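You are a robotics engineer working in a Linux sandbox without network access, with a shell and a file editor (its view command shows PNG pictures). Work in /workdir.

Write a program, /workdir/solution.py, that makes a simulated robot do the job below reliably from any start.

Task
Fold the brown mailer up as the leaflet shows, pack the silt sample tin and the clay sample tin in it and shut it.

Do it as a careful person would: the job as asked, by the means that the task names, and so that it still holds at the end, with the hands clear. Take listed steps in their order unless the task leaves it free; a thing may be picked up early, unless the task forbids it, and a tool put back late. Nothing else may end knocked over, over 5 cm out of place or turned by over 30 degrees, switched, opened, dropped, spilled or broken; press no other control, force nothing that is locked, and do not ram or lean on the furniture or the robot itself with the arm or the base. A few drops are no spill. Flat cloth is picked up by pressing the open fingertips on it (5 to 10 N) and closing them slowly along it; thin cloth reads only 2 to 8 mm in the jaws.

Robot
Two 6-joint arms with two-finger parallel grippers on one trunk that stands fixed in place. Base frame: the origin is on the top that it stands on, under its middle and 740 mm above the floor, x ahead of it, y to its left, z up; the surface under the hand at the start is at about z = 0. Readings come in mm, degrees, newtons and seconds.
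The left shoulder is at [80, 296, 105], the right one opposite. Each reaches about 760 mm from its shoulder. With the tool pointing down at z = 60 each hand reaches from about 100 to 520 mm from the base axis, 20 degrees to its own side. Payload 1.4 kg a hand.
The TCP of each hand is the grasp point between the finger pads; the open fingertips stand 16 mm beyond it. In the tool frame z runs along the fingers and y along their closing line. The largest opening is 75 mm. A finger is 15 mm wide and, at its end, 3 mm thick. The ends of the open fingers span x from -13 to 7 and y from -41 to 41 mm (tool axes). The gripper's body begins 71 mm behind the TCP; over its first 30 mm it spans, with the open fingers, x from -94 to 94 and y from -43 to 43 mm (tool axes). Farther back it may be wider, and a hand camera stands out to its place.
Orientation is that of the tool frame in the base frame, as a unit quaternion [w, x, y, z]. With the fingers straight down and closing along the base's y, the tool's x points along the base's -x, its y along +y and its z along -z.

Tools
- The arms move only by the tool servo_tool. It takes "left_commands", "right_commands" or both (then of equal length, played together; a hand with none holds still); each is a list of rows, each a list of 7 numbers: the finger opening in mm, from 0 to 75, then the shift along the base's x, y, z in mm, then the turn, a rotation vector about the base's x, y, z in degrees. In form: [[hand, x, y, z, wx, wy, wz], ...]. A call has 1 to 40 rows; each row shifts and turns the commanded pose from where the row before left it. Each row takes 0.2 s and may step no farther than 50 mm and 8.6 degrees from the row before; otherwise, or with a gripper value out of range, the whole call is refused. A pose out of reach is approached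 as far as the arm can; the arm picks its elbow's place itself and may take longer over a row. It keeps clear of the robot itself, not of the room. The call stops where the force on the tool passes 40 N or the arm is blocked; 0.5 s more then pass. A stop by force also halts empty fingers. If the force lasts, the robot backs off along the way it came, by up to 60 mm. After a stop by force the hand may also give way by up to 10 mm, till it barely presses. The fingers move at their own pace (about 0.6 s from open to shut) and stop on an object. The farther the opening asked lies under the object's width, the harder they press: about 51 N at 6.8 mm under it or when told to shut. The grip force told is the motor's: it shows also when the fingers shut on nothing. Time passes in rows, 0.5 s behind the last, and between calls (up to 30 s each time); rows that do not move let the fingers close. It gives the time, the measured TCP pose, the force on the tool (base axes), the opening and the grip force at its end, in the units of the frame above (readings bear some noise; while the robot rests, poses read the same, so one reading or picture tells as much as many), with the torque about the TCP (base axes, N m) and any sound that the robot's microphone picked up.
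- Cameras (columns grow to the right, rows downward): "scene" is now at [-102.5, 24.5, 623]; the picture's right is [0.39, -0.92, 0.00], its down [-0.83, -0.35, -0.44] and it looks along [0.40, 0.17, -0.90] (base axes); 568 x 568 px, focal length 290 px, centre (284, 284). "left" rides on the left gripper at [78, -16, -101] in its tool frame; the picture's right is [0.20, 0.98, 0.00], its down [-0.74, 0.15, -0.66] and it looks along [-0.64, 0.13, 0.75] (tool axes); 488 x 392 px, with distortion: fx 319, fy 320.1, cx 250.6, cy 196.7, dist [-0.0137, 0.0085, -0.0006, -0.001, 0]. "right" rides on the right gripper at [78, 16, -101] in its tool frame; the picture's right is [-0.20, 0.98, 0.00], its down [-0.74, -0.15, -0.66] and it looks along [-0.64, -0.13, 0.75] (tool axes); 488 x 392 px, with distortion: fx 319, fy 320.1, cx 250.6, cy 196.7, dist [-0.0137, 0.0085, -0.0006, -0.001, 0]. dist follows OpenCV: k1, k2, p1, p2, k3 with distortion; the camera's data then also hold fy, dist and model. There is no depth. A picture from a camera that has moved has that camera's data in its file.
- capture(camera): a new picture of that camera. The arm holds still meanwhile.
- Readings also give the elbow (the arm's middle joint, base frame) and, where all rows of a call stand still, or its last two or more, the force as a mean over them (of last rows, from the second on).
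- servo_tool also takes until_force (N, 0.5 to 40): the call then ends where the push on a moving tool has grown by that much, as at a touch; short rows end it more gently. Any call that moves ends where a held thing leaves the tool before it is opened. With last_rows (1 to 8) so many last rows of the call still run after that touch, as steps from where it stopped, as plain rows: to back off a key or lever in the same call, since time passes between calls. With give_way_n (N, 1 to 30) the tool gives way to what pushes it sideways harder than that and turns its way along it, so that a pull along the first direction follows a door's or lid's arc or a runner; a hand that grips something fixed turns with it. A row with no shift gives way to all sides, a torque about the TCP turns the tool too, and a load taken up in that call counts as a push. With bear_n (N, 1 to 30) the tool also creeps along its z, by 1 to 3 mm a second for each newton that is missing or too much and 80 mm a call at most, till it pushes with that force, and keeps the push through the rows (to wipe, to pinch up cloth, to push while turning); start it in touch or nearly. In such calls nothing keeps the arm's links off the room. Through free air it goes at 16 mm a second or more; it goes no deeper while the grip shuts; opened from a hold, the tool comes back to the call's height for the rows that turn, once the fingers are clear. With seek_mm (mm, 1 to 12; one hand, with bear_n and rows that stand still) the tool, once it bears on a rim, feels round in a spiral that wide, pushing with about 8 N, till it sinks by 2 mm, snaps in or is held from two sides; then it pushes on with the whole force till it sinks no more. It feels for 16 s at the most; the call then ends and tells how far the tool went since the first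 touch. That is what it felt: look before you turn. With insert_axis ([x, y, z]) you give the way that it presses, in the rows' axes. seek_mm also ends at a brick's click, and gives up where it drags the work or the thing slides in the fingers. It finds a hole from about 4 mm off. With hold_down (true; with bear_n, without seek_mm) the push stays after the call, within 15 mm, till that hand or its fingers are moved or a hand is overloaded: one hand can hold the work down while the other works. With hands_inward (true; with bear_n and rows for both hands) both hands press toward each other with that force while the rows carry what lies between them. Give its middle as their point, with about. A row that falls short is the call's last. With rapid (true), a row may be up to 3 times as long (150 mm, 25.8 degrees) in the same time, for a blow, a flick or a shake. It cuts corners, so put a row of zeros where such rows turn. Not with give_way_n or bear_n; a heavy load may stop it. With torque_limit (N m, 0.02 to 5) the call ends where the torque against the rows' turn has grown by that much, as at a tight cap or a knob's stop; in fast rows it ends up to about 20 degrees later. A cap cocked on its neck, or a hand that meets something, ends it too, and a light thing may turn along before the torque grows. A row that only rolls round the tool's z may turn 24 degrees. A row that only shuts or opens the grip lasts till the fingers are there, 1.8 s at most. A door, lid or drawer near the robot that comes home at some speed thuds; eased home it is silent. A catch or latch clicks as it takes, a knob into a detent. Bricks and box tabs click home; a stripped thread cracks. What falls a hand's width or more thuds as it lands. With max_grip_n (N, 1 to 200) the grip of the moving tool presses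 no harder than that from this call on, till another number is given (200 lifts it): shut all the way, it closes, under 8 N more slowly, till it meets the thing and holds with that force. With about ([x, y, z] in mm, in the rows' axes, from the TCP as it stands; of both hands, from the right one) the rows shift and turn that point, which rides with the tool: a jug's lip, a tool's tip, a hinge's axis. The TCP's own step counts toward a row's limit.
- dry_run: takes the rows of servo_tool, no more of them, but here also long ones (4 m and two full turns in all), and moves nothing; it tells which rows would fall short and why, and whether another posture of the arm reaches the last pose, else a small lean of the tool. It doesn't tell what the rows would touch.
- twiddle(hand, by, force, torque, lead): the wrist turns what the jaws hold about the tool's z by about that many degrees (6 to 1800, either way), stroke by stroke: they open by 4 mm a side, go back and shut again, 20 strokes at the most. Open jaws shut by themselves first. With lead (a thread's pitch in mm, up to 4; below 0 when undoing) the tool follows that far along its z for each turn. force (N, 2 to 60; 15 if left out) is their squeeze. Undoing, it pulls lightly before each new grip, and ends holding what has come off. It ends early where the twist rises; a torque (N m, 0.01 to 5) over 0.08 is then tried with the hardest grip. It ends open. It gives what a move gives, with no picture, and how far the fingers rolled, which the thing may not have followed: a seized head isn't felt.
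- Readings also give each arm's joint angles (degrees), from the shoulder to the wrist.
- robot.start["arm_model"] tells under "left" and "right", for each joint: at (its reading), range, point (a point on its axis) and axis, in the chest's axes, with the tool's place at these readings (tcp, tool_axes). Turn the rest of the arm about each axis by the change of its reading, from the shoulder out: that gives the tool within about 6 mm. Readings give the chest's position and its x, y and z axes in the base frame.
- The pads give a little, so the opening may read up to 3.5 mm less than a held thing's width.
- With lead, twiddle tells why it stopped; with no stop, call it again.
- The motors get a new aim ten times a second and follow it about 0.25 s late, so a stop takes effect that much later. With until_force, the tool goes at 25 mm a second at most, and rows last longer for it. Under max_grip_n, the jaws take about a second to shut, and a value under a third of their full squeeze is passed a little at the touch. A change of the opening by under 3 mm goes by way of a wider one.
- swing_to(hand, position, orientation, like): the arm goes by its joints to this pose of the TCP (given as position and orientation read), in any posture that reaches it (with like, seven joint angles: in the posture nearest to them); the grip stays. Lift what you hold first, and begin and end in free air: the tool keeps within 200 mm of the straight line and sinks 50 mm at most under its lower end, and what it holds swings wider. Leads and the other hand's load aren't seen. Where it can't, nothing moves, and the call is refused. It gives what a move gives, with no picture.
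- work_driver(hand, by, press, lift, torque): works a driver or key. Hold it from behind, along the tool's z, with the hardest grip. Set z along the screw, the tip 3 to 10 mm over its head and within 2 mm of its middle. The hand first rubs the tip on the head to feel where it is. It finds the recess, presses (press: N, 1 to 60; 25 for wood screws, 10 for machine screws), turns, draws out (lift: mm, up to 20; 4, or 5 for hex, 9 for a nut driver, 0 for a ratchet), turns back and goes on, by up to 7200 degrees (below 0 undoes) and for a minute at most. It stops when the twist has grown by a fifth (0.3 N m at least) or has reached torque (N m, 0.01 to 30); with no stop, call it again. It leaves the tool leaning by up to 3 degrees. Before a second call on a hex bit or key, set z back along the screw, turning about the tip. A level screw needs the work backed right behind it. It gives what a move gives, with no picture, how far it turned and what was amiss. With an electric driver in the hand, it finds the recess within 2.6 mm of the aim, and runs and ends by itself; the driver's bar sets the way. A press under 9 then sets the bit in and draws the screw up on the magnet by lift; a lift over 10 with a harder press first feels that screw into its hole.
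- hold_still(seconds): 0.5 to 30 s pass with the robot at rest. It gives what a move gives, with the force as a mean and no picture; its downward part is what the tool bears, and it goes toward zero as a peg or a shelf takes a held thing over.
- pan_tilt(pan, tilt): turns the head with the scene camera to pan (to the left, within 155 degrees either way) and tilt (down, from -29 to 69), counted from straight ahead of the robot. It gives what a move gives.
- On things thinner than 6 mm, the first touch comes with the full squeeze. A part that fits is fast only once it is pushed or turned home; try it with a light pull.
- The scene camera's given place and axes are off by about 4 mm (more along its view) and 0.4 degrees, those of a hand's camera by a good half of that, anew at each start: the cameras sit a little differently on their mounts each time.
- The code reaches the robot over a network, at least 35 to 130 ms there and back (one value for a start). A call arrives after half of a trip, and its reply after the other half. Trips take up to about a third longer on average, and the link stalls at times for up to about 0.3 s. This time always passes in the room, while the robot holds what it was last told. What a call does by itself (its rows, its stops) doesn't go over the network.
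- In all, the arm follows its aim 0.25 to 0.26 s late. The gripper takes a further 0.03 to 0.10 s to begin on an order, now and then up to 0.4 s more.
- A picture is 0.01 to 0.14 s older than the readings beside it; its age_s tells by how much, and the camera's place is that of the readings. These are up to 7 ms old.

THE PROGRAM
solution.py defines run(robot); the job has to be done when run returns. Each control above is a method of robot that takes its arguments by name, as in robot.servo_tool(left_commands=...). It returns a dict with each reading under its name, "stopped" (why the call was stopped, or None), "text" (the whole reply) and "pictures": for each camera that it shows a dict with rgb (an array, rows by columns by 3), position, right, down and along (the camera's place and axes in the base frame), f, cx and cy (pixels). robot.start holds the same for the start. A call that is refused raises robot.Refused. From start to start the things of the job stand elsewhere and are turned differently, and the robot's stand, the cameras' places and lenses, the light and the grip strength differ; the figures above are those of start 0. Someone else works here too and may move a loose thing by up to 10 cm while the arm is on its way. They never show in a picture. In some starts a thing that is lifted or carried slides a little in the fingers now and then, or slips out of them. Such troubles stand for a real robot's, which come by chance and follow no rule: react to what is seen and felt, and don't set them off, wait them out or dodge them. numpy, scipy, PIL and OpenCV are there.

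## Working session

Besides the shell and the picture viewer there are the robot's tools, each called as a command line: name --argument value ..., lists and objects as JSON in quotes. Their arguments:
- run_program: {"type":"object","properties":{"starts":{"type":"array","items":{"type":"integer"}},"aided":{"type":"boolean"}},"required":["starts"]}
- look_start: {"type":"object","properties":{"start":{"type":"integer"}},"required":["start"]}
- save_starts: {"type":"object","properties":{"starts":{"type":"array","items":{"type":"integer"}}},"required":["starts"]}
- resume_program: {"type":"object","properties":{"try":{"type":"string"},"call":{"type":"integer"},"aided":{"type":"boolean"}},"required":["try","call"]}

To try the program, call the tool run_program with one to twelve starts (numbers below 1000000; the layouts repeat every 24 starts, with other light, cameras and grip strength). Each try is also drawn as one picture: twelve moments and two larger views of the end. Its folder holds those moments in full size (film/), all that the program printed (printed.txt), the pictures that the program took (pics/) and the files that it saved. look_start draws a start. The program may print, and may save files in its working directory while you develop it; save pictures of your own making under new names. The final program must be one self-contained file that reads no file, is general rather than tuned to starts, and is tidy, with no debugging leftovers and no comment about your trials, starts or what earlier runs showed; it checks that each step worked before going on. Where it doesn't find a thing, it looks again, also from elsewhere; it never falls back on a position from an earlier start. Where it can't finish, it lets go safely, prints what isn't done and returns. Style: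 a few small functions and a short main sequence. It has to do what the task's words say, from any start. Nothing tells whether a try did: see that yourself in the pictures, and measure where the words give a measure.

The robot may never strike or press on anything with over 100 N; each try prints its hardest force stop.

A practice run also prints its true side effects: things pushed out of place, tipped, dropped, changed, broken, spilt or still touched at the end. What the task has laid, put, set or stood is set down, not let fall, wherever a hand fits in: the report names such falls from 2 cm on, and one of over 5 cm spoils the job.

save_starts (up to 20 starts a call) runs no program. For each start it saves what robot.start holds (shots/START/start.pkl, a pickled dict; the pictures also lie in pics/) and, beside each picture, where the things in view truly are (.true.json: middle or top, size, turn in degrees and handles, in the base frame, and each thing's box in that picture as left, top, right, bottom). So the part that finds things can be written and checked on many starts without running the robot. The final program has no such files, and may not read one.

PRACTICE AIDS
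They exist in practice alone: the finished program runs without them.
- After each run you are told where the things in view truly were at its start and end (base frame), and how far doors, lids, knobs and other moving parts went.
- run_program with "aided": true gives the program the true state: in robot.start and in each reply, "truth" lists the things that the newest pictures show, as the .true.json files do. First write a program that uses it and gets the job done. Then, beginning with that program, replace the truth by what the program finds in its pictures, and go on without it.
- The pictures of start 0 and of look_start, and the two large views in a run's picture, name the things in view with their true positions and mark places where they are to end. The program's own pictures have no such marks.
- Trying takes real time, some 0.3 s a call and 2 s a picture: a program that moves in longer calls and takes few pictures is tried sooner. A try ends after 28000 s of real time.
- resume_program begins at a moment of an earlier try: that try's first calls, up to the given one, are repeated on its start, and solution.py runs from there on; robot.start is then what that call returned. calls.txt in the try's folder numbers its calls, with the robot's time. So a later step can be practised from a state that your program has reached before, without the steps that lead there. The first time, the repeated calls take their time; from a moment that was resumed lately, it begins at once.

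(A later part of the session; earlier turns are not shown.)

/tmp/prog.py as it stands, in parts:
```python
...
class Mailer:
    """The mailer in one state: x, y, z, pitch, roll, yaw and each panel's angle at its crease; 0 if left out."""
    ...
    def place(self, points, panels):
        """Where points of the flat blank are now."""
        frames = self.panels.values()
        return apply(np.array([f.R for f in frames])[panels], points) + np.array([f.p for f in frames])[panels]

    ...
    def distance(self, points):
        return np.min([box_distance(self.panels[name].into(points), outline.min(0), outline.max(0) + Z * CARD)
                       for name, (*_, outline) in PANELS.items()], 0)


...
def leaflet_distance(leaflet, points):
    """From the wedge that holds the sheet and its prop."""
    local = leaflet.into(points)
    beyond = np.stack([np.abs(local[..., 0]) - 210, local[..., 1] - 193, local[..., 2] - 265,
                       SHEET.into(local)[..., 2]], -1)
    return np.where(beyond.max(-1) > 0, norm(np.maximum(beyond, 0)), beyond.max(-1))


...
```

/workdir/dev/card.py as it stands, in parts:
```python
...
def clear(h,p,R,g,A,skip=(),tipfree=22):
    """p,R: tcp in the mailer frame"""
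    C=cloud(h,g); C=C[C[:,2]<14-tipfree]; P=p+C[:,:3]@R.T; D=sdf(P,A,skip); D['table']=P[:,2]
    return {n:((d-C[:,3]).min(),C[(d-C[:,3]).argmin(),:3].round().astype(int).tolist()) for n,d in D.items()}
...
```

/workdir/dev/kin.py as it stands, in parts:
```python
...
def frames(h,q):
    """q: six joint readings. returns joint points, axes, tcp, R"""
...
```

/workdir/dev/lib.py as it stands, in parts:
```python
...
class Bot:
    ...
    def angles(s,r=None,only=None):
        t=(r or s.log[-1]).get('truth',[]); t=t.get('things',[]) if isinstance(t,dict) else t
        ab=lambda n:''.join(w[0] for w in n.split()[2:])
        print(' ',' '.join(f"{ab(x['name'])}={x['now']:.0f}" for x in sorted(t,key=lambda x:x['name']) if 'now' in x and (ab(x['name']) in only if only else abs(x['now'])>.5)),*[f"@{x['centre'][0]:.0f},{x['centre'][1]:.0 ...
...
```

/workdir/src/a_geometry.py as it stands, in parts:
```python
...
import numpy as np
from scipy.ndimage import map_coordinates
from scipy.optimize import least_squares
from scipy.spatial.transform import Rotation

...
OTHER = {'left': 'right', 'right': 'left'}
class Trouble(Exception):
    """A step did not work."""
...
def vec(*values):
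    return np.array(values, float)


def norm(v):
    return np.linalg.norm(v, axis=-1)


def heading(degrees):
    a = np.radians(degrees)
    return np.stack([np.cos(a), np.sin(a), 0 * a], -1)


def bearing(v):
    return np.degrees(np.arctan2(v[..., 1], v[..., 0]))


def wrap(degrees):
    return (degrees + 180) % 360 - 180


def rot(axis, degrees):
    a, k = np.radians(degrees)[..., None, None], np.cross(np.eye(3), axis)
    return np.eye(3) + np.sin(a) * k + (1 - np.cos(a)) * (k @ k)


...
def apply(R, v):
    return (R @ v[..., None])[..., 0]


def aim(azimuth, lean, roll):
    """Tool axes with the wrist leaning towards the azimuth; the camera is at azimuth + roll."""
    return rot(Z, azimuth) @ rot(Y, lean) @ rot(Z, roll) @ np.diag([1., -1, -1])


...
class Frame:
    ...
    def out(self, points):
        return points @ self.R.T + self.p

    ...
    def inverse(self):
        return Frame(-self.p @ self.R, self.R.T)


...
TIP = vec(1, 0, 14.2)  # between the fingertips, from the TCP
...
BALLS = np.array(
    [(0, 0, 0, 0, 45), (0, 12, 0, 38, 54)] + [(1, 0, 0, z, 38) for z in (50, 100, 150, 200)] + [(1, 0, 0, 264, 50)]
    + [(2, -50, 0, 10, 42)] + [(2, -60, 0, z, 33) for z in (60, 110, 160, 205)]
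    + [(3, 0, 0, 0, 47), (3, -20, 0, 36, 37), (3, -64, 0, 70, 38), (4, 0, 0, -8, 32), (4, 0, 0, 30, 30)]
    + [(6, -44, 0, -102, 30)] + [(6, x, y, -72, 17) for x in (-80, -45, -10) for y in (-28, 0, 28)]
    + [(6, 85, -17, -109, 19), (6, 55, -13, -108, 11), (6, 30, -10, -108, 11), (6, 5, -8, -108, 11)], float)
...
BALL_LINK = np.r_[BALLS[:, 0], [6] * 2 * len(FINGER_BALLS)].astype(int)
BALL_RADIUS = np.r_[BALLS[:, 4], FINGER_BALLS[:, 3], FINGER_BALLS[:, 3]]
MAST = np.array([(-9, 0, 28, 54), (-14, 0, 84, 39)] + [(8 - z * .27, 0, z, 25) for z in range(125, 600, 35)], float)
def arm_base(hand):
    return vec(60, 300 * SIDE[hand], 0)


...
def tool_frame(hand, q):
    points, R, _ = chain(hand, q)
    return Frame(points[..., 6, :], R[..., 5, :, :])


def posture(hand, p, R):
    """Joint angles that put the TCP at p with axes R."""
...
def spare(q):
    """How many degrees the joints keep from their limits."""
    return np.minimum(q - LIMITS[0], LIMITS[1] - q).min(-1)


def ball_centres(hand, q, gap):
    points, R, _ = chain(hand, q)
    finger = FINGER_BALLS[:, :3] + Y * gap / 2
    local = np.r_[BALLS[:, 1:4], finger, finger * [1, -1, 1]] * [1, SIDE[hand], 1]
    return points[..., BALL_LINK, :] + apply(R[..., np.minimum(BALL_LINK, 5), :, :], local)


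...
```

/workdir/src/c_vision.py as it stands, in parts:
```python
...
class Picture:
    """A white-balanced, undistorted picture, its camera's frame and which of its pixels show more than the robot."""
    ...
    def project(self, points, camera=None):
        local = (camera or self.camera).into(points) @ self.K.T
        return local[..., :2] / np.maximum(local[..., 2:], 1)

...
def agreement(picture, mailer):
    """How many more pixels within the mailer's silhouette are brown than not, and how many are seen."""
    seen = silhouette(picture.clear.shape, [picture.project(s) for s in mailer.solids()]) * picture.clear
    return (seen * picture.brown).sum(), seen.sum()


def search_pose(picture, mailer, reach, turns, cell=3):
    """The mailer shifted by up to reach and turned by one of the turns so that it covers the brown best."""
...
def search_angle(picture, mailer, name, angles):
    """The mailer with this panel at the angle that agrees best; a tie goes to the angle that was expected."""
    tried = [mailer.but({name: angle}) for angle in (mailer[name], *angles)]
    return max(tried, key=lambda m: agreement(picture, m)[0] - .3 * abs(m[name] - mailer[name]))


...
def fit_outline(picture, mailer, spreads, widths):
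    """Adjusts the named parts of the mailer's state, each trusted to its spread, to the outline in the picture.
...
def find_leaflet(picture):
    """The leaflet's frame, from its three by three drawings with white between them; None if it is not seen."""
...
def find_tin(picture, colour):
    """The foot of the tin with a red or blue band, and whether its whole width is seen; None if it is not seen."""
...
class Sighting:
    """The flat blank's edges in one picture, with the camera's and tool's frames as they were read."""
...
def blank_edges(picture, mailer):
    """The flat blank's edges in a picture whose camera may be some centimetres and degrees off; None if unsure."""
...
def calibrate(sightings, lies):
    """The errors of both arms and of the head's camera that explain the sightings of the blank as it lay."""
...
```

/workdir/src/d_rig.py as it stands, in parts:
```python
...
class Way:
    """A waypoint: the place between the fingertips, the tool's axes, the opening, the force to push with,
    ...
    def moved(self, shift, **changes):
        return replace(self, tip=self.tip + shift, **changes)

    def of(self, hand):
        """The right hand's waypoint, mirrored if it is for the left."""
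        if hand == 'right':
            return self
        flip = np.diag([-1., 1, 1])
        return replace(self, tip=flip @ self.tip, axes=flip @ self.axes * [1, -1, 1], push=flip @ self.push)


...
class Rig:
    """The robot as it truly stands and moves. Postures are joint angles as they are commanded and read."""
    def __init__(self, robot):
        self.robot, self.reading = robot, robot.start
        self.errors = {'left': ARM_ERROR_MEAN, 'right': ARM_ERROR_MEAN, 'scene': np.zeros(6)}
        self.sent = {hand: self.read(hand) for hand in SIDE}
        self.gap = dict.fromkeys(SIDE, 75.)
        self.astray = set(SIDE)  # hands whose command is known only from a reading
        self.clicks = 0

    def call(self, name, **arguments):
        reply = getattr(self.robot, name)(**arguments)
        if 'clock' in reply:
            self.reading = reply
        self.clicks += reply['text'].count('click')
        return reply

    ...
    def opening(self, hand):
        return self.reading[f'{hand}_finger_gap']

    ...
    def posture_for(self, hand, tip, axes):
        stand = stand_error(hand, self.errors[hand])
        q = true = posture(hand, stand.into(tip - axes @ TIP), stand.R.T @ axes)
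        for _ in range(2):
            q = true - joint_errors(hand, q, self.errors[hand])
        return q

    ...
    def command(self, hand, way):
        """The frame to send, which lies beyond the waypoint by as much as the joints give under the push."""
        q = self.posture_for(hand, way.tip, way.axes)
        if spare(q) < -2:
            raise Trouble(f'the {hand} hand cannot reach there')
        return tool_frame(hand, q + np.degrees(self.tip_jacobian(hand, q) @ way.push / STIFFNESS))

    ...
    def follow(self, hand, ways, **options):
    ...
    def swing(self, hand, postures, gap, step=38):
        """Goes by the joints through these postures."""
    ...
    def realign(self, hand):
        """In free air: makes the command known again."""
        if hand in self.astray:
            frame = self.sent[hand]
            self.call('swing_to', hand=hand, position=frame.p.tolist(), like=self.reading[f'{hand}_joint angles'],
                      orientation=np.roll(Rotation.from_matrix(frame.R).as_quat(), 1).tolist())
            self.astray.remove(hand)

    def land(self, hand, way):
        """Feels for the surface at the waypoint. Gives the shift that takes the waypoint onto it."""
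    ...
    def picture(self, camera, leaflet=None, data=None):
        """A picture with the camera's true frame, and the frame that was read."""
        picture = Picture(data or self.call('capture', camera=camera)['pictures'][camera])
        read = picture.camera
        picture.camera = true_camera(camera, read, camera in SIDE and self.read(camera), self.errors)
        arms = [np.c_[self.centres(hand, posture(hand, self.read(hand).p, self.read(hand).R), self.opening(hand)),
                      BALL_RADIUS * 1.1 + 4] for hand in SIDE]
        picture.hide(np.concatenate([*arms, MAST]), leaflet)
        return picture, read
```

```bash
cd /workdir; cat > src/e_room.py <<'E'
# ---------------------------------------------------------------- moving about

# Room to keep from the arm's own body, the other arm, the mailer, the table, the leaflet and the tins.
ROOM_IN_TRANSIT = vec(5, 12, 15, 20, 25, 15)
ROOM_AT_WORK = vec(3, 8, 3, 5, 12, 8)
PARK, READY = vec(12, -15, 95, 72, 90, 0), vec(20, -28, 112, 70, 90, 0)
IS_FINGER = np.arange(len(BALL_LINK)) >= len(BALLS)
FAR = 999.


def ball_gaps(centres, others, radii):
    squares = (centres ** 2).sum(-1)[..., None] + (others ** 2).sum(-1)[..., None, :]
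    return (np.sqrt(np.maximum(squares - 2 * centres @ np.swapaxes(others, -1, -2), 0)) - radii).min(-1)


def body_gaps(centres):
    inner = BALL_LINK <= 1
    own = np.where(BALL_LINK >= 3, ball_gaps(centres, centres[..., inner, :], BALL_RADIUS[inner]), FAR)
    return np.minimum(own, ball_gaps(centres, MAST[:, :3], MAST[:, 3]))


class Job:
    """What is known of the things on the table, and the motions that keep clear of them."""

    def __init__(self, robot):
        self.rig = Rig(robot)
        self.mailer = self.leaflet = self.table = None
        self.tins = {}
        self.sightings, self.lies = [], []
        self.random = np.random.default_rng(0)

    def gaps(self, hand, q, opening, alone=False):
        """The centres of the arm's balls, and how far each ball is from each kind of obstacle."""
        other = OTHER[hand]
        read, true = ball_centres(hand, q, opening), self.rig.centres(hand, q, opening)
        gaps = np.full((*true.shape[:-1], 6), FAR)
        gaps[..., 0] = np.minimum(body_gaps(read), body_gaps(true) + 5)
        gaps[..., 3] = true[..., 2]
        if self.leaflet:
            gaps[..., 4] = leaflet_distance(self.leaflet, true)
        if self.tins:
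            gaps[..., 5] = ball_gaps(true, np.array(list(self.tins.values())) + Z * 8, TIN_RADIUS + 2)
        if not alone:
            there = other, self.rig.q(other), self.rig.gap[other]
            gaps[..., 1] = np.minimum(ball_gaps(read, ball_centres(*there), BALL_RADIUS),
                                      ball_gaps(true, self.rig.centres(*there), BALL_RADIUS) + 5)
            if self.mailer:
                gaps[..., 2] = self.mailer.distance(true)
        gaps[..., BALL_LINK == 0, :] = FAR
        return true, gaps - BALL_RADIUS[:, None]

    def ease(self, hand, tips, axes, opening=0, alone=False):
        """How much room the arm has to spare at these places; the fingers may touch what they work on."""
        q = self.rig.posture_for(hand, tips, axes)
        ease = 3 * spare(q) - 6
        reached = ease > 0
        if reached.any():
            gaps = self.gaps(hand, q[reached], opening, alone)[1] - ROOM_AT_WORK
            gaps[:, IS_FINGER[:, None] & (np.arange(6) > 1) & (np.arange(6) != 4)] = FAR
            ease[reached] = np.minimum(ease[reached], gaps.min((1, 2)))
        return ease

    def best_of(self, options, alone=False):
        """Of options (hand, cost, equally many waypoints), the hand and waypoints with most room; None if none fits."""
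        scored = []
        for hand in {option[0] for option in options}:
            own = [option for option in options if option[0] == hand]
            tips, axes = (np.array([[getattr(way, part) for way in ways] for *_, ways in own]) for part in ('tip', 'axes'))
            ease = self.ease(hand, tips, axes, own[0][2][0].gap, alone).min(1)
            scored += [(min(room, 25) - cost, hand, ways) for room, (_, cost, ways) in zip(ease, own) if room > 0]
        return max(scored, key=lambda s: s[0])[1:] if scored else None

    def vias(self, hand, start, goal):
        """Postures through which the arm might get round things."""
        vias = []
        for q in (start, goal):
            tool = tool_frame(hand, q)
            vias += [posture(hand, tool.p + shift, tool.R) for shift in (Z * 45, Z * 100, tool.R[:, 2] * -60)]
            vias += [np.r_[READY[:4], q[4:]]]
        for along in (0, .5, 1):
            q = start + along * (goal - start)
            vias += [q + (READY - q) * [0, back, back, back, 0, 0] for back in (.3, .6, 1)]
        q = start + self.random.random((60, 1)) * (goal - start)
        q += (READY - q) * self.random.random((60, 1)) + self.random.normal(size=(60, 6)) * [18, 12, 12, 20, 20, 30]
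        vias = np.r_[vias, q]
        tips = tool_frame(hand, vias).p
        limit = np.maximum(np.abs(tool_frame(hand, np.array([start, goal])).p).max(0) + 20, (400, 400, 380))
        return vias[(spare(vias) > 2) & (np.abs(tips) < limit).all(1)]

    def route(self, hand, goal, opening):
        """The postures of a short way to the goal that keeps clear of everything."""
        start = self.rig.q(hand)
        end_centres, end_gaps = self.gaps(hand, np.array([start, goal]), opening)

        def intrusion(q):
            centres, gaps = self.gaps(hand, q, opening)
            away = norm(centres[:, None] - end_centres)[..., None]
            wanted = np.minimum(ROOM_IN_TRANSIT, (end_gaps - 1.5 + .15 * away).min(1))
            return np.maximum(wanted - gaps, 0).max((1, 2))
        vias = self.vias(hand, start, goal)
        nodes = np.r_[[start, goal], vias[intrusion(vias) < 3]]
        lengths = (np.abs(nodes[:, None] - nodes) * [8, 8, 6, 4, 4, 3]).max(2)
        costs, tested = lengths + 60, {}
        while True:
            before, path = dijkstra(costs, indices=0, return_predecessors=True)[1], [1]
            while path[0]:
                path.insert(0, before[path[0]])
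            legs = list(zip(path, path[1:]))
            untested = [leg for leg in legs if leg not in tested]
            if not untested:
                break
            for a, b in untested:
                tested[a, b] = intrusion(np.linspace(nodes[a], nodes[b], int(lengths[a, b] / 16) + 3)).max()
                costs[a, b] += 150 * tested[a, b]
            if len(tested) > 250:
                costs += 1e5 * np.array([[(a, b) not in tested for b in range(len(nodes))] for a in range(len(nodes))])
        if max(tested[leg] for leg in legs) > 10:
            raise Trouble(f'no free way is found for the {hand} arm')
        return nodes[path[1:]]

    def reach(self, hand, way):
        goal = self.rig.posture_for(hand, way.tip, way.axes)
        if spare(goal) < -2:
            raise Trouble(f'the {hand} hand cannot reach there')
        self.rig.swing(hand, self.route(hand, goal, max(way.gap, self.rig.opening(hand))), way.gap)

    def park(self, *hands):
        for hand in hands:
            places = np.array([PARK, READY, READY + [-15, -12, 10, 0, 0, 0]])
            room = np.minimum(self.gaps(hand, places, 75)[1].min((1, 2)), 40)
            goal = places[room.argmax()]
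            if np.abs(goal - self.rig.q(hand)).max() > 1:
                self.rig.swing(hand, self.route(hand, goal, self.rig.opening(hand)), self.rig.gap[hand])
            self.rig.realign(hand)

    def picture(self, camera):
        return self.rig.picture(camera, self.leaflet)[0]

    def look(self, **angles):
        """Finds where the mailer is now, and which of the given angles each named panel is at."""
        picture = self.picture('scene')

        def fitted(mailer):
            for name, tried in angles.items():
                mailer = search_angle(picture, mailer, name.replace('_', ' '), tried)
            free = {'x': 10, 'y': 10, 'yaw': 5, **({'back': 4} if mailer['back'] > 10 else {})}
            return fit_outline(picture, mailer, free, (6, 4, 3, 2))
        mailer, _, share = fitted(self.mailer)
        if share < .7:
            other, _, other_share = fitted(search_pose(picture, self.mailer, 150, range(-40, 41, 5)))
            if other_share > share + .15 and agreement(picture, other)[0] > agreement(picture, mailer)[0]:
                mailer, share = other, other_share
        self.mailer = mailer
        return share

    def placed(self, hand, ways):
        """The right hand's waypoints in the mailer's frame, made this hand's in the base frame."""
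        return [way.of(hand).placed(self.mailer.frame) for way in ways]

    def approach(self, hand, way):
        """Reaches a waypoint in the mailer's frame, and goes after the mailer if it is then seen elsewhere."""
        for _ in range(4):
            aimed, = self.placed(hand, [way])
            self.reach(hand, aimed)
            self.look()
            if norm(self.placed(hand, [way])[0].tip - aimed.tip) < 6:
                return
        raise Trouble('the mailer is not seen to stay in one place')

    def stroke(self, hand, ways, shift=0):
        self.rig.follow(hand, [way.moved(shift) for way in self.placed(hand, ways)])

    def lift(self, hand, height=45):
        here = self.rig.here(hand)
        self.rig.follow(hand, [here.moved(Z * 5, step=15), here.moved(Z * height, step=25)])

    def let_go(self, hand, gap=40):
        here = self.rig.here(hand)
        self.rig.follow(hand, [replace(here, step=15), replace(here, gap=gap, stay=.4),
                               here.moved(Z * 40 - here.axes[:, 2] * 30, gap=gap, step=15)])


E
cat > src/f_blank.py <<'E'
# ---------------------------------------------------------------- getting to know the place

CELL = 10
GROUND = np.stack(np.meshgrid(np.arange(-400, 801, CELL), np.arange(-800, 801, CELL), [0.], indexing='ij'), -1)[:, :, 0]


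def on_ground(layer, points, coarse=1):
    cells = np.rint((points[..., :2] - GROUND[0, 0, :2]) / (CELL * coarse)).astype(int)
    return layer[np.clip(cells[..., 0], 0, layer.shape[0] - 1), np.clip(cells[..., 1], 0, layer.shape[1] - 1)]


def table_map(picture, mailer):
    """How far each cell of the ground is inside the table: the smooth, bright surface round the blank."""
    pixels = picture.project(GROUND)
    light = np.log(picture.sample(cv2.medianBlur(picture.rgb.sum(2), 5), pixels) + .01)
    apart = mailer.distance(GROUND)
    seen = (picture.sample(picture.clear, pixels) > .5) & (apart > 12)
    near = seen & (apart < 50)
    alike = seen & (np.abs(light - np.median(light[near]) + .05) < .33)
    patches = cv2.connectedComponents(alike.astype(np.uint8), connectivity=4)[1]
    table = np.isin(patches, patches[near & alike]) | (apart < 5)
    nearest = distance_transform_edt(~(seen | table), return_distances=False, return_indices=True)
    return CELL * distance_transform_edt(cv2.medianBlur(table[tuple(nearest)].astype(np.uint8), 11))


def note_tins(job, picture, colours):
    for colour in colours:
        found = find_tin(picture, colour)
        if found and not (job.leaflet and leaflet_distance(job.leaflet, found[0]) < 15):
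            job.tins[colour] = found[0]


def survey(job):
    """Finds the leaflet, the blank and the table with the head's camera."""
    rig = job.rig
    first = rig.picture('scene', data=rig.robot.start['pictures']['scene'])[0]
    job.leaflet = find_leaflet(first)
    note_tins(job, first, TINS)
    job.park(*SIDE)
    best = 0
    for pan, tilt in ((0, 64), (-40, 60), (40, 60), (130, 69), (-130, 69)):
        rig.call('pan_tilt', pan=pan, tilt=tilt)
        job.leaflet = job.leaflet or find_leaflet(job.picture('scene'))
        picture = job.picture('scene')
        mailer = search_pose(picture, Mailer({'x': 150}), 450, range(0, 360, 6))
        mailer, edges, share = fit_outline(picture, mailer, {'x': 20, 'y': 20, 'yaw': 10}, (6, 4, 3, 2))
        if share > .5 and len(edges.pixels) > best:
            best, job.mailer = len(edges.pixels), mailer
            job.table = table_map(picture, mailer) if job.table is None else job.table
        if job.leaflet and job.mailer:
            break
    if pan:
        rig.call('pan_tilt', pan=0, tilt=64)
    if not job.mailer:
        raise Trouble('the blank is not seen')


def viewpoints(job, hand, targets, distances):
    """Postures, with ample room round the hand, in which its camera looks at the targets; and the camera's frames."""
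    count = len(targets)
    read = job.rig.robot.start['pictures'][hand]
    mount = job.rig.first_read[hand].inverse() @ Picture(read).camera
    R = (rot(Z, job.random.uniform(0, 360, count)) @ rot(Y, job.random.uniform(130, 180, count))
         @ rot(Z, job.random.uniform(0, 360, count)))
    eyes = targets - R[..., 2] * job.random.uniform(*distances, (count, 1))
    axes = R @ mount.R.T
    q = job.rig.posture_for(hand, eyes + axes @ (TIP - mount.p), axes)
    good = np.flatnonzero(spare(q) > 8)
    centres, gaps = job.gaps(hand, q[good], job.rig.gap[hand])
    wrists = centres[:, BALL_LINK > 2]
    within = (wrists[..., 0] + np.abs(wrists[..., 1])).max(1) < max(640, np.abs(targets[:, :2]).sum(1).max() + 60)
    good = good[((gaps - ROOM_IN_TRANSIT).min(1) > [8, 15, 35, 35, 25, 25]).all(1) & within]
    return q[good], [Frame(eyes[k], R[k]) for k in good]


def spread_views(job, hand, count):
    """Postures that show much of the blank's outline and are as unlike each other and earlier ones as can be."""
    targets = job.mailer.frame.out(job.random.uniform((-70, -30, 0), (70, 140, 0), (2500, 3)))
    q, cameras = viewpoints(job, hand, targets, (200, 330))
    sample = Picture(job.rig.robot.start['pictures'][hand])
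    outline = job.mailer.place(EDGE_POINT, EDGE_PANEL)[::9]
    size = np.array(sample.clear.shape[::-1])
    shown = np.array([(np.abs(sample.project(outline, camera) / size - .5) < .48).all(1).mean() for camera in cameras])
    q = q[shown > min(.55, np.percentile(shown, 60))]
    used = [posture(hand, s.tool_read.p, s.tool_read.R) for s in job.sightings if s.camera == hand] or [PARK]
    chosen = []
    for _ in range(count):
        chosen.append(q[norm((q[:, None] - np.array(used + chosen)) * [1.5, 1.5, 1.5, 1, 1, .6]).min(1).argmax()])
    tour = [job.rig.q(hand)]
    while chosen:
        tour.append(chosen.pop(int(np.abs(np.array(chosen) - tour[-1]).max(1).argmin())))
    return tour[1:]


def sighting(job, camera):
    picture, read = job.rig.picture(camera, job.leaflet)
    edges = blank_edges(picture, job.mailer)
    return [Sighting(camera, picture, read, camera in SIDE and job.rig.read(camera), edges, len(job.lies))] if edges else []


def learn_errors(job, views=7):
    """Works out how far the arms and cameras are from their readings by looking at the flat blank from many postures."""
    for hand in SIDE:
        for _ in range(3):
            job.look()
            lie, seen = job.mailer, sighting(job, 'scene')
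            for q in spread_views(job, hand, views):
                job.rig.swing(hand, job.route(hand, q, job.rig.gap[hand]), job.rig.gap[hand])
                seen += sighting(job, hand)
            job.park(hand)
            job.look()
            if len(seen) > views - 2 and norm(job.mailer.frame.p - lie.frame.p) < 3:
                break
        else:
            raise Trouble(f'the {hand} camera does not make out the blank')
        job.sightings += seen
        job.lies.append(lie)
    job.rig.errors, job.lies = calibrate(job.sightings, job.lies)
    job.mailer = job.lies[-1]
    job.look()


# ---------------------------------------------------------------- the tins

TINS = {'blue': 'silt', 'red': 'clay'}
GRIP_HEIGHT = 6


def search_tin(job, colour):
    """Looks for a tin with the head's camera, then with the hands' where it was last and all round."""
    last = job.tins.pop(colour, None)
    note_tins(job, job.picture('scene'), [colour])
    spots = [vec(x, y * s, 0) for x, y in ((60, 130), (130, 470), (300, 200), (340, 440)) for s in (1, -1)]
    for spot in ([] if last is None else [last]) + spots:
        if colour in job.tins:
            return
        hand = 'left' if spot[1] > 0 else 'right'
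        job.park(OTHER[hand])
        q, _ = viewpoints(job, hand, np.tile(spot, (1500, 1)), (230, 300))
        if len(q):
            goal = q[np.abs(q - job.rig.q(hand)).max(1).argmin()]
            job.rig.swing(hand, job.route(hand, goal, 75), job.rig.gap[hand])
            note_tins(job, job.picture(hand), [colour])
    if colour not in job.tins:
        raise Trouble(f'the {TINS[colour]} sample tin is not seen')


def grips(job, foot, hands, leans=(0, 20, 35)):
    """The hand that can grip a tin standing here, with its waypoints above and round it; None if none can."""
    options = []
    for hand in hands:
        home = bearing(arm_base(hand) - foot)
        tilted = [(lean, aim(home + turn, lean, roll)) for lean in leans if lean for turn in range(-90, 91, 30)
                  for roll in (0, 180)]
        for lean, axes in [(0, aim(home, 0, roll)) for roll in range(0, 360, 20)] + tilted:
            grip = Way(foot + Z * GRIP_HEIGHT, axes, 75)
            options.append((hand, 2 * lean, [grip.moved(axes[:, 2] * -60), grip]))
    return job.best_of(options)


def pick_up(job, colour, hands, leans):
    """Grips the tin and lifts it off the table. Gives the hand and how it held the tin there; None if out of reach."""
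    rig = job.rig
    for _ in range(8):
        if colour not in job.tins:
            search_tin(job, colour)
        foot = job.tins[colour]
        found = grips(job, foot, hands, leans)
        if not found:
            return None
        hand, (above, grip) = found
        job.park(OTHER[hand])
        job.reach(hand, above)
        seen = find_tin(job.picture(hand), colour)
        if not seen:
            search_tin(job, colour)
            continue
        job.tins[colour] = seen[0]
        if norm(seen[0] - foot) > 12 or not seen[1]:
            continue
        above, grip = above.moved(seen[0] - foot, step=15), grip.moved(seen[0] - foot, step=15)
        rig.follow(hand, [above.moved(grip.axes[:, 2] * 25)])
        if rig.follow(hand, [grip], until_force=22):
            rig.follow(hand, [replace(grip, gap=0, stay=.8), grip.moved(Z * 25, gap=0, step=12)])
            if rig.opening(hand) > 35:
                del job.tins[colour]
                return hand, grip
        rig.follow(hand, [above])
    raise Trouble(f'the {TINS[colour]} sample tin does not stay in the fingers')


def resting_places(job, hand, grip):
    """Options to set down a tin, held so, out of the way and within easy reach."""
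    options = []
    for foot in (vec(x, y * SIDE[hand], 0) for x in (130, 215, 290) for y in (400, 440, 480)):
        free = [on_ground(job.table, foot) - 50, job.mailer.distance(foot) - 70,
                *(norm(foot - other) - 110 for other in job.tins.values())]
        if min(free) > 0:
            for turn in range(0, 360, 30):
                down = Way(foot + Z * GRIP_HEIGHT, rot(Z, turn) @ grip.axes, 75)
                cost = norm(foot - vec(215, 400 * SIDE[hand], 0)) / 20 + abs(wrap(turn)) / 60
                options.append((hand, cost, [down.moved(Z * 25), down]))
    return options


def set_aside(job, colour):
    """Stands the tin beside an arm, if that can be done on the side away from the other tin."""
    others = [foot for name, foot in job.tins.items() if name != colour]
    hands = sorted(SIDE, key=lambda h: SIDE[h] * sum(foot[1] for foot in others) - SIDE[h] * job.tins[colour][1])
    for _ in range(4):
        hand, grip = next(filter(None, (pick_up(job, colour, [h], (0, 20, 35)) for h in hands)), (None, None))
        found = hand and job.best_of(resting_places(job, hand, grip))
        if not found:
            raise Trouble(f'the {TINS[colour]} sample tin cannot be set aside')
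        above, down = found[1]
        job.reach(hand, replace(above, gap=0))
        if job.rig.opening(hand) > 35:
            job.rig.follow(hand, [replace(down, gap=0), replace(down, stay=.6),
                                  down.moved(down.axes[:, 2] * -65, step=20)])
            job.tins[colour] = down.tip * [1, 1, 0]
            return job.park(hand)
        job.park(hand)
        search_tin(job, colour)
    raise Trouble(f'the {TINS[colour]} sample tin does not stay in the fingers')


def clear_table(job):
    """Finds both tins and moves those that stand where the mailer is to be folded."""
    for colour in TINS:
        if colour not in job.tins:
            search_tin(job, colour)
    for colour in sorted(TINS, key=lambda c: abs(job.tins[c][1])):
        if abs(job.tins[colour][1]) < 350:
            set_aside(job, colour)


# ---------------------------------------------------------------- sliding the flat blank

FRICTION_MIDDLE, FRICTION_RADIUS = vec(0, 51.5, 0), 123
PUSH_LEAN, PUSH_RUN_UP = 18, 13


def push_table():
    """Every push on an edge, in the blank's frame: the fingertip's path, and the blank's shift and turn along it."""
    right = [(202, -32, 180), (202, 0, 180), (202, 32, 180), (180, 49.3, -90), (180, -49.3, 90), (120, 169, 180),
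             (35, 262, -90), (30, -108.5, 90), (68, -108.5, 90)]
    paths, shifts, turns = [], [], []
    for u, v, inward in right + [(-u, v, 180 - inward) for u, v, inward in right] + [(0, 262, -90)]:
        for slant in (-14, 0, 14):
            point, force = vec(u, v, 0), heading(inward + slant)
            spin = np.cross(point - FRICTION_MIDDLE, force)[2] / FRICTION_RADIUS ** 2
            speed = norm(force + spin * np.cross(Z, point - FRICTION_MIDDLE))
            for length in (12, 20, 30, 45, 65, 90, 120, 155):
                travel = np.linspace(0, length, 7) / speed
                turn = np.degrees(spin * travel)
                shift = rot(Z, turn / 2) @ (force - spin * np.cross(Z, FRICTION_MIDDLE))
                shift *= (travel * np.sinc(turn / 360))[:, None]
                path = shift + rot(Z, turn) @ (point - 3 * heading(inward))
                paths.append(np.r_[[point - PUSH_RUN_UP * heading(inward)], path])
                shifts.append(shift)
                turns.append(turn)
    return np.array(paths), np.array(shifts), np.array(turns)


PUSH_PATH, PUSH_SHIFT, PUSH_TURN = push_table()


def push_axes(azimuth, roll):
    """The fingers trail, so that the arm's give lifts them rather than digs them in."""
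    return aim(azimuth, PUSH_LEAN, roll) @ rot(Y, -14)


def reach_map(job):
    """For cells of the ground and twelve directions, one bit for each hand and roll that can push there."""
    cells = GROUND[::3, ::3]
    bits = np.zeros((*cells.shape[:2], 12), int)
    for first, hand in zip((0, 12), SIDE):
        near = (np.abs(norm(cells - arm_base(hand)) - 360) < 235) & (cells[..., 0] > -130) & (cells[..., 0] < 520)
        for direction, roll in np.ndindex(12, 12):
            free = job.ease(hand, cells[near], push_axes(30 * direction, 30 * roll), alone=True) > 8
            bits[near, direction] |= free << (first + roll)
    return bits


def pose_misses(poses, goal):
    return np.stack([poses[..., 0] - goal[0], poses[..., 1] - goal[1], wrap(poses[..., 2] - goal[2])], -1)


def plan_push(job, bits, goal, slack, barred):
    """The first of the fewest pushes found that bring the blank to the goal (x, y, yaw), by a beam search."""
    outline = EDGE_POINT[::12]
    room = np.min([norm(GROUND - foot) - TIN_RADIUS for foot in job.tins.values()]
                  + [leaflet_distance(job.leaflet, GROUND) if job.leaflet else GROUND[..., 2] + FAR], 0)
    least = min(15, on_ground(room, job.mailer.frame.out(outline)).min() - 3)
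    poses, firsts, visited = vec(job.mailer['x'], job.mailer['y'], job.mailer['yaw'])[None], None, set()
    for _ in range(14):
        R, places = rot(Z, poses[:, 2]), poses * [1, 1, 0]
        paths = PUSH_PATH[:, [0, 4, 7]] @ np.swapaxes(R, 1, 2)[:, None] + places[:, None, None]
        shared = np.bitwise_and.reduce(on_ground(bits, paths, 3), axis=2)
        direction = np.rint(bearing(paths[:, :, 2] - paths[:, :, 0]) / 30).astype(int)[..., None] + [-1, 0, 1]
        able = np.take_along_axis(shared, direction % 12, 2).any(2) & (on_ground(job.table, paths) > 20).all(2)
        able &= (on_ground(room, paths) > 15).all(2)
        if firsts is None:
            able[:, barred] = False
        parent, push = np.nonzero(able)
        after = places[parent] + apply(R[parent], PUSH_SHIFT[push, -1]) + (poses[parent, 2] + PUSH_TURN[push, -1])[:, None] * Z
        middle = after * [1, 1, 0] + rot(Z, after[:, 2]) @ FRICTION_MIDDLE
        miss = np.abs(pose_misses(after, goal) / slack).max(1)
        away = norm(middle - np.r_[goal[:2], 0] - rot(Z, goal[2]) @ FRICTION_MIDDLE) / 110
        order = np.argsort(np.where(miss < .7, miss - 1, away + np.abs(wrap(after[:, 2] - goal[2])) / 45))[:6000]
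        order = order[on_ground(job.table, middle[order]) > 70]
        stages = rot(Z, poses[parent[order], 2:] + PUSH_TURN[push[order]][:, 2::2])
        swept = (outline @ np.swapaxes(stages, 2, 3) + places[parent[order], None, None]
                 + (PUSH_SHIFT[push[order]][:, 2::2] @ np.swapaxes(R[parent[order]], 1, 2))[:, :, None])
        kept = []
        for k in order[on_ground(room, swept).min((1, 2)) >= least]:
            key = tuple(np.rint(after[k] / [20, 20, 8]))
            if miss[k] < .7:
                return push[k] if firsts is None else firsts[parent[k]]
            if key not in visited and len(kept) < 250:
                visited.add(key)
                kept.append(k)
        if not kept:
            break
        poses, firsts = after[kept], push[kept] if firsts is None else firsts[parent[kept]]
    raise Trouble('no way is found to slide the blank into place')


def push_blank(job, push):
    """Makes one of the table's pushes. False if no hand can, or there is no table to start from."""
    path, frame = PUSH_PATH[push], job.mailer.frame
    along = heading(bearing(path[-1] - path[1]))
    options = [(hand, abs(turn) / 5, [Way(tip, push_axes(bearing(along) + turn, roll)).placed(frame)
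                                      for tip in (path[0] + Z * 45, path[0], path[4], path[-1], path[-1] + Z * 45)])
               for hand in SIDE for turn in range(-45, 46, 15) for roll in range(0, 360, 15)]
    found = job.best_of(options, alone=True)
    if not found:
        return False
    hand, (above, start, *_) = found
    job.park(OTHER[hand])
    job.reach(hand, above)
    job.look()
    if norm(job.mailer.frame.out(path[0]) - start.tip) > 5:
        return True
    try:
        shift = job.rig.land(hand, start)
    except Trouble:
        return False
    job.rig.follow(hand, [replace(start, tip=frame.out(tip) + shift - Z * min(5, 1 + 2 * k), step=5,
                                  push=frame.R @ along * 3 - Z * 2) for k, tip in enumerate(path[1:])])
    job.lift(hand)
    x, y, _ = frame.out(PUSH_SHIFT[push, -1])
    job.mailer = job.mailer.but({'x': x, 'y': y, 'yaw': wrap(job.mailer['yaw'] + PUSH_TURN[push, -1])})
    job.look()
    return True


def lay_blank(job, goal=(95, 0, -90), slack=(11, 18, 6)):
    """Slides the blank, push by push on its edges, to where both hands can work on it."""
    bits, barred = None, []
    for _ in range(30):
        if (np.abs(pose_misses(vec(job.mailer['x'], job.mailer['y'], job.mailer['yaw']), goal)) < slack).all():
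            return job.park(*SIDE)
        bits = reach_map(job) if bits is None else bits
        push = plan_push(job, bits, goal, slack, barred)
        barred = [] if push_blank(job, push) else barred + [push]
    raise Trouble('the blank does not slide into place')


E
python3 - <<'E'
f='/workdir/src/a_geometry.py'; s=open(f).read()
s=s.replace("from scipy.ndimage import map_coordinates","from scipy.ndimage import distance_transform_edt, map_coordinates").replace("from scipy.spatial.transform","from scipy.sparse.csgraph import dijkstra\nfrom scipy.spatial.transform")
open(f,'w').write(s)
f='/workdir/src/d_rig.py'; s=open(f).read()
s=s.replace("        self.gap = dict.fromkeys(SIDE, 75.)\n","        self.gap = dict.fromkeys(SIDE, 75.)\n        self.lenses = {hand: Picture(robot.start['pictures'][hand]) for hand in SIDE}\n        self.mounts = {hand: self.read(hand).inverse() @ self.lenses[hand].camera for hand in SIDE}\n")
open(f,'w').write(s)
f='/workdir/src/f_blank.py'; s=open(f).read()
s=s.replace("""    count = len(targets)
    read = job.rig.robot.start['pictures'][hand]
    mount = job.rig.first_read[hand].inverse() @ Picture(read).camera
""","""    count, mount = len(targets), job.rig.mounts[hand]
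""").replace("""    sample = Picture(job.rig.robot.start['pictures'][hand])
    outline = job.mailer.place(EDGE_POINT, EDGE_PANEL)[::9]
    size = np.array(sample.clear.shape[::-1])
    shown = np.array([(np.abs(sample.project(""","""    lens, outline = job.rig.lenses[hand], job.mailer.place(EDGE_POINT, EDGE_PANEL)[::9]
    size = np.array(lens.clear.shape[::-1])
    shown = np.array([(np.abs(lens.project(""")
open(f,'w').write(s)
E
```

```text
(no output)
```

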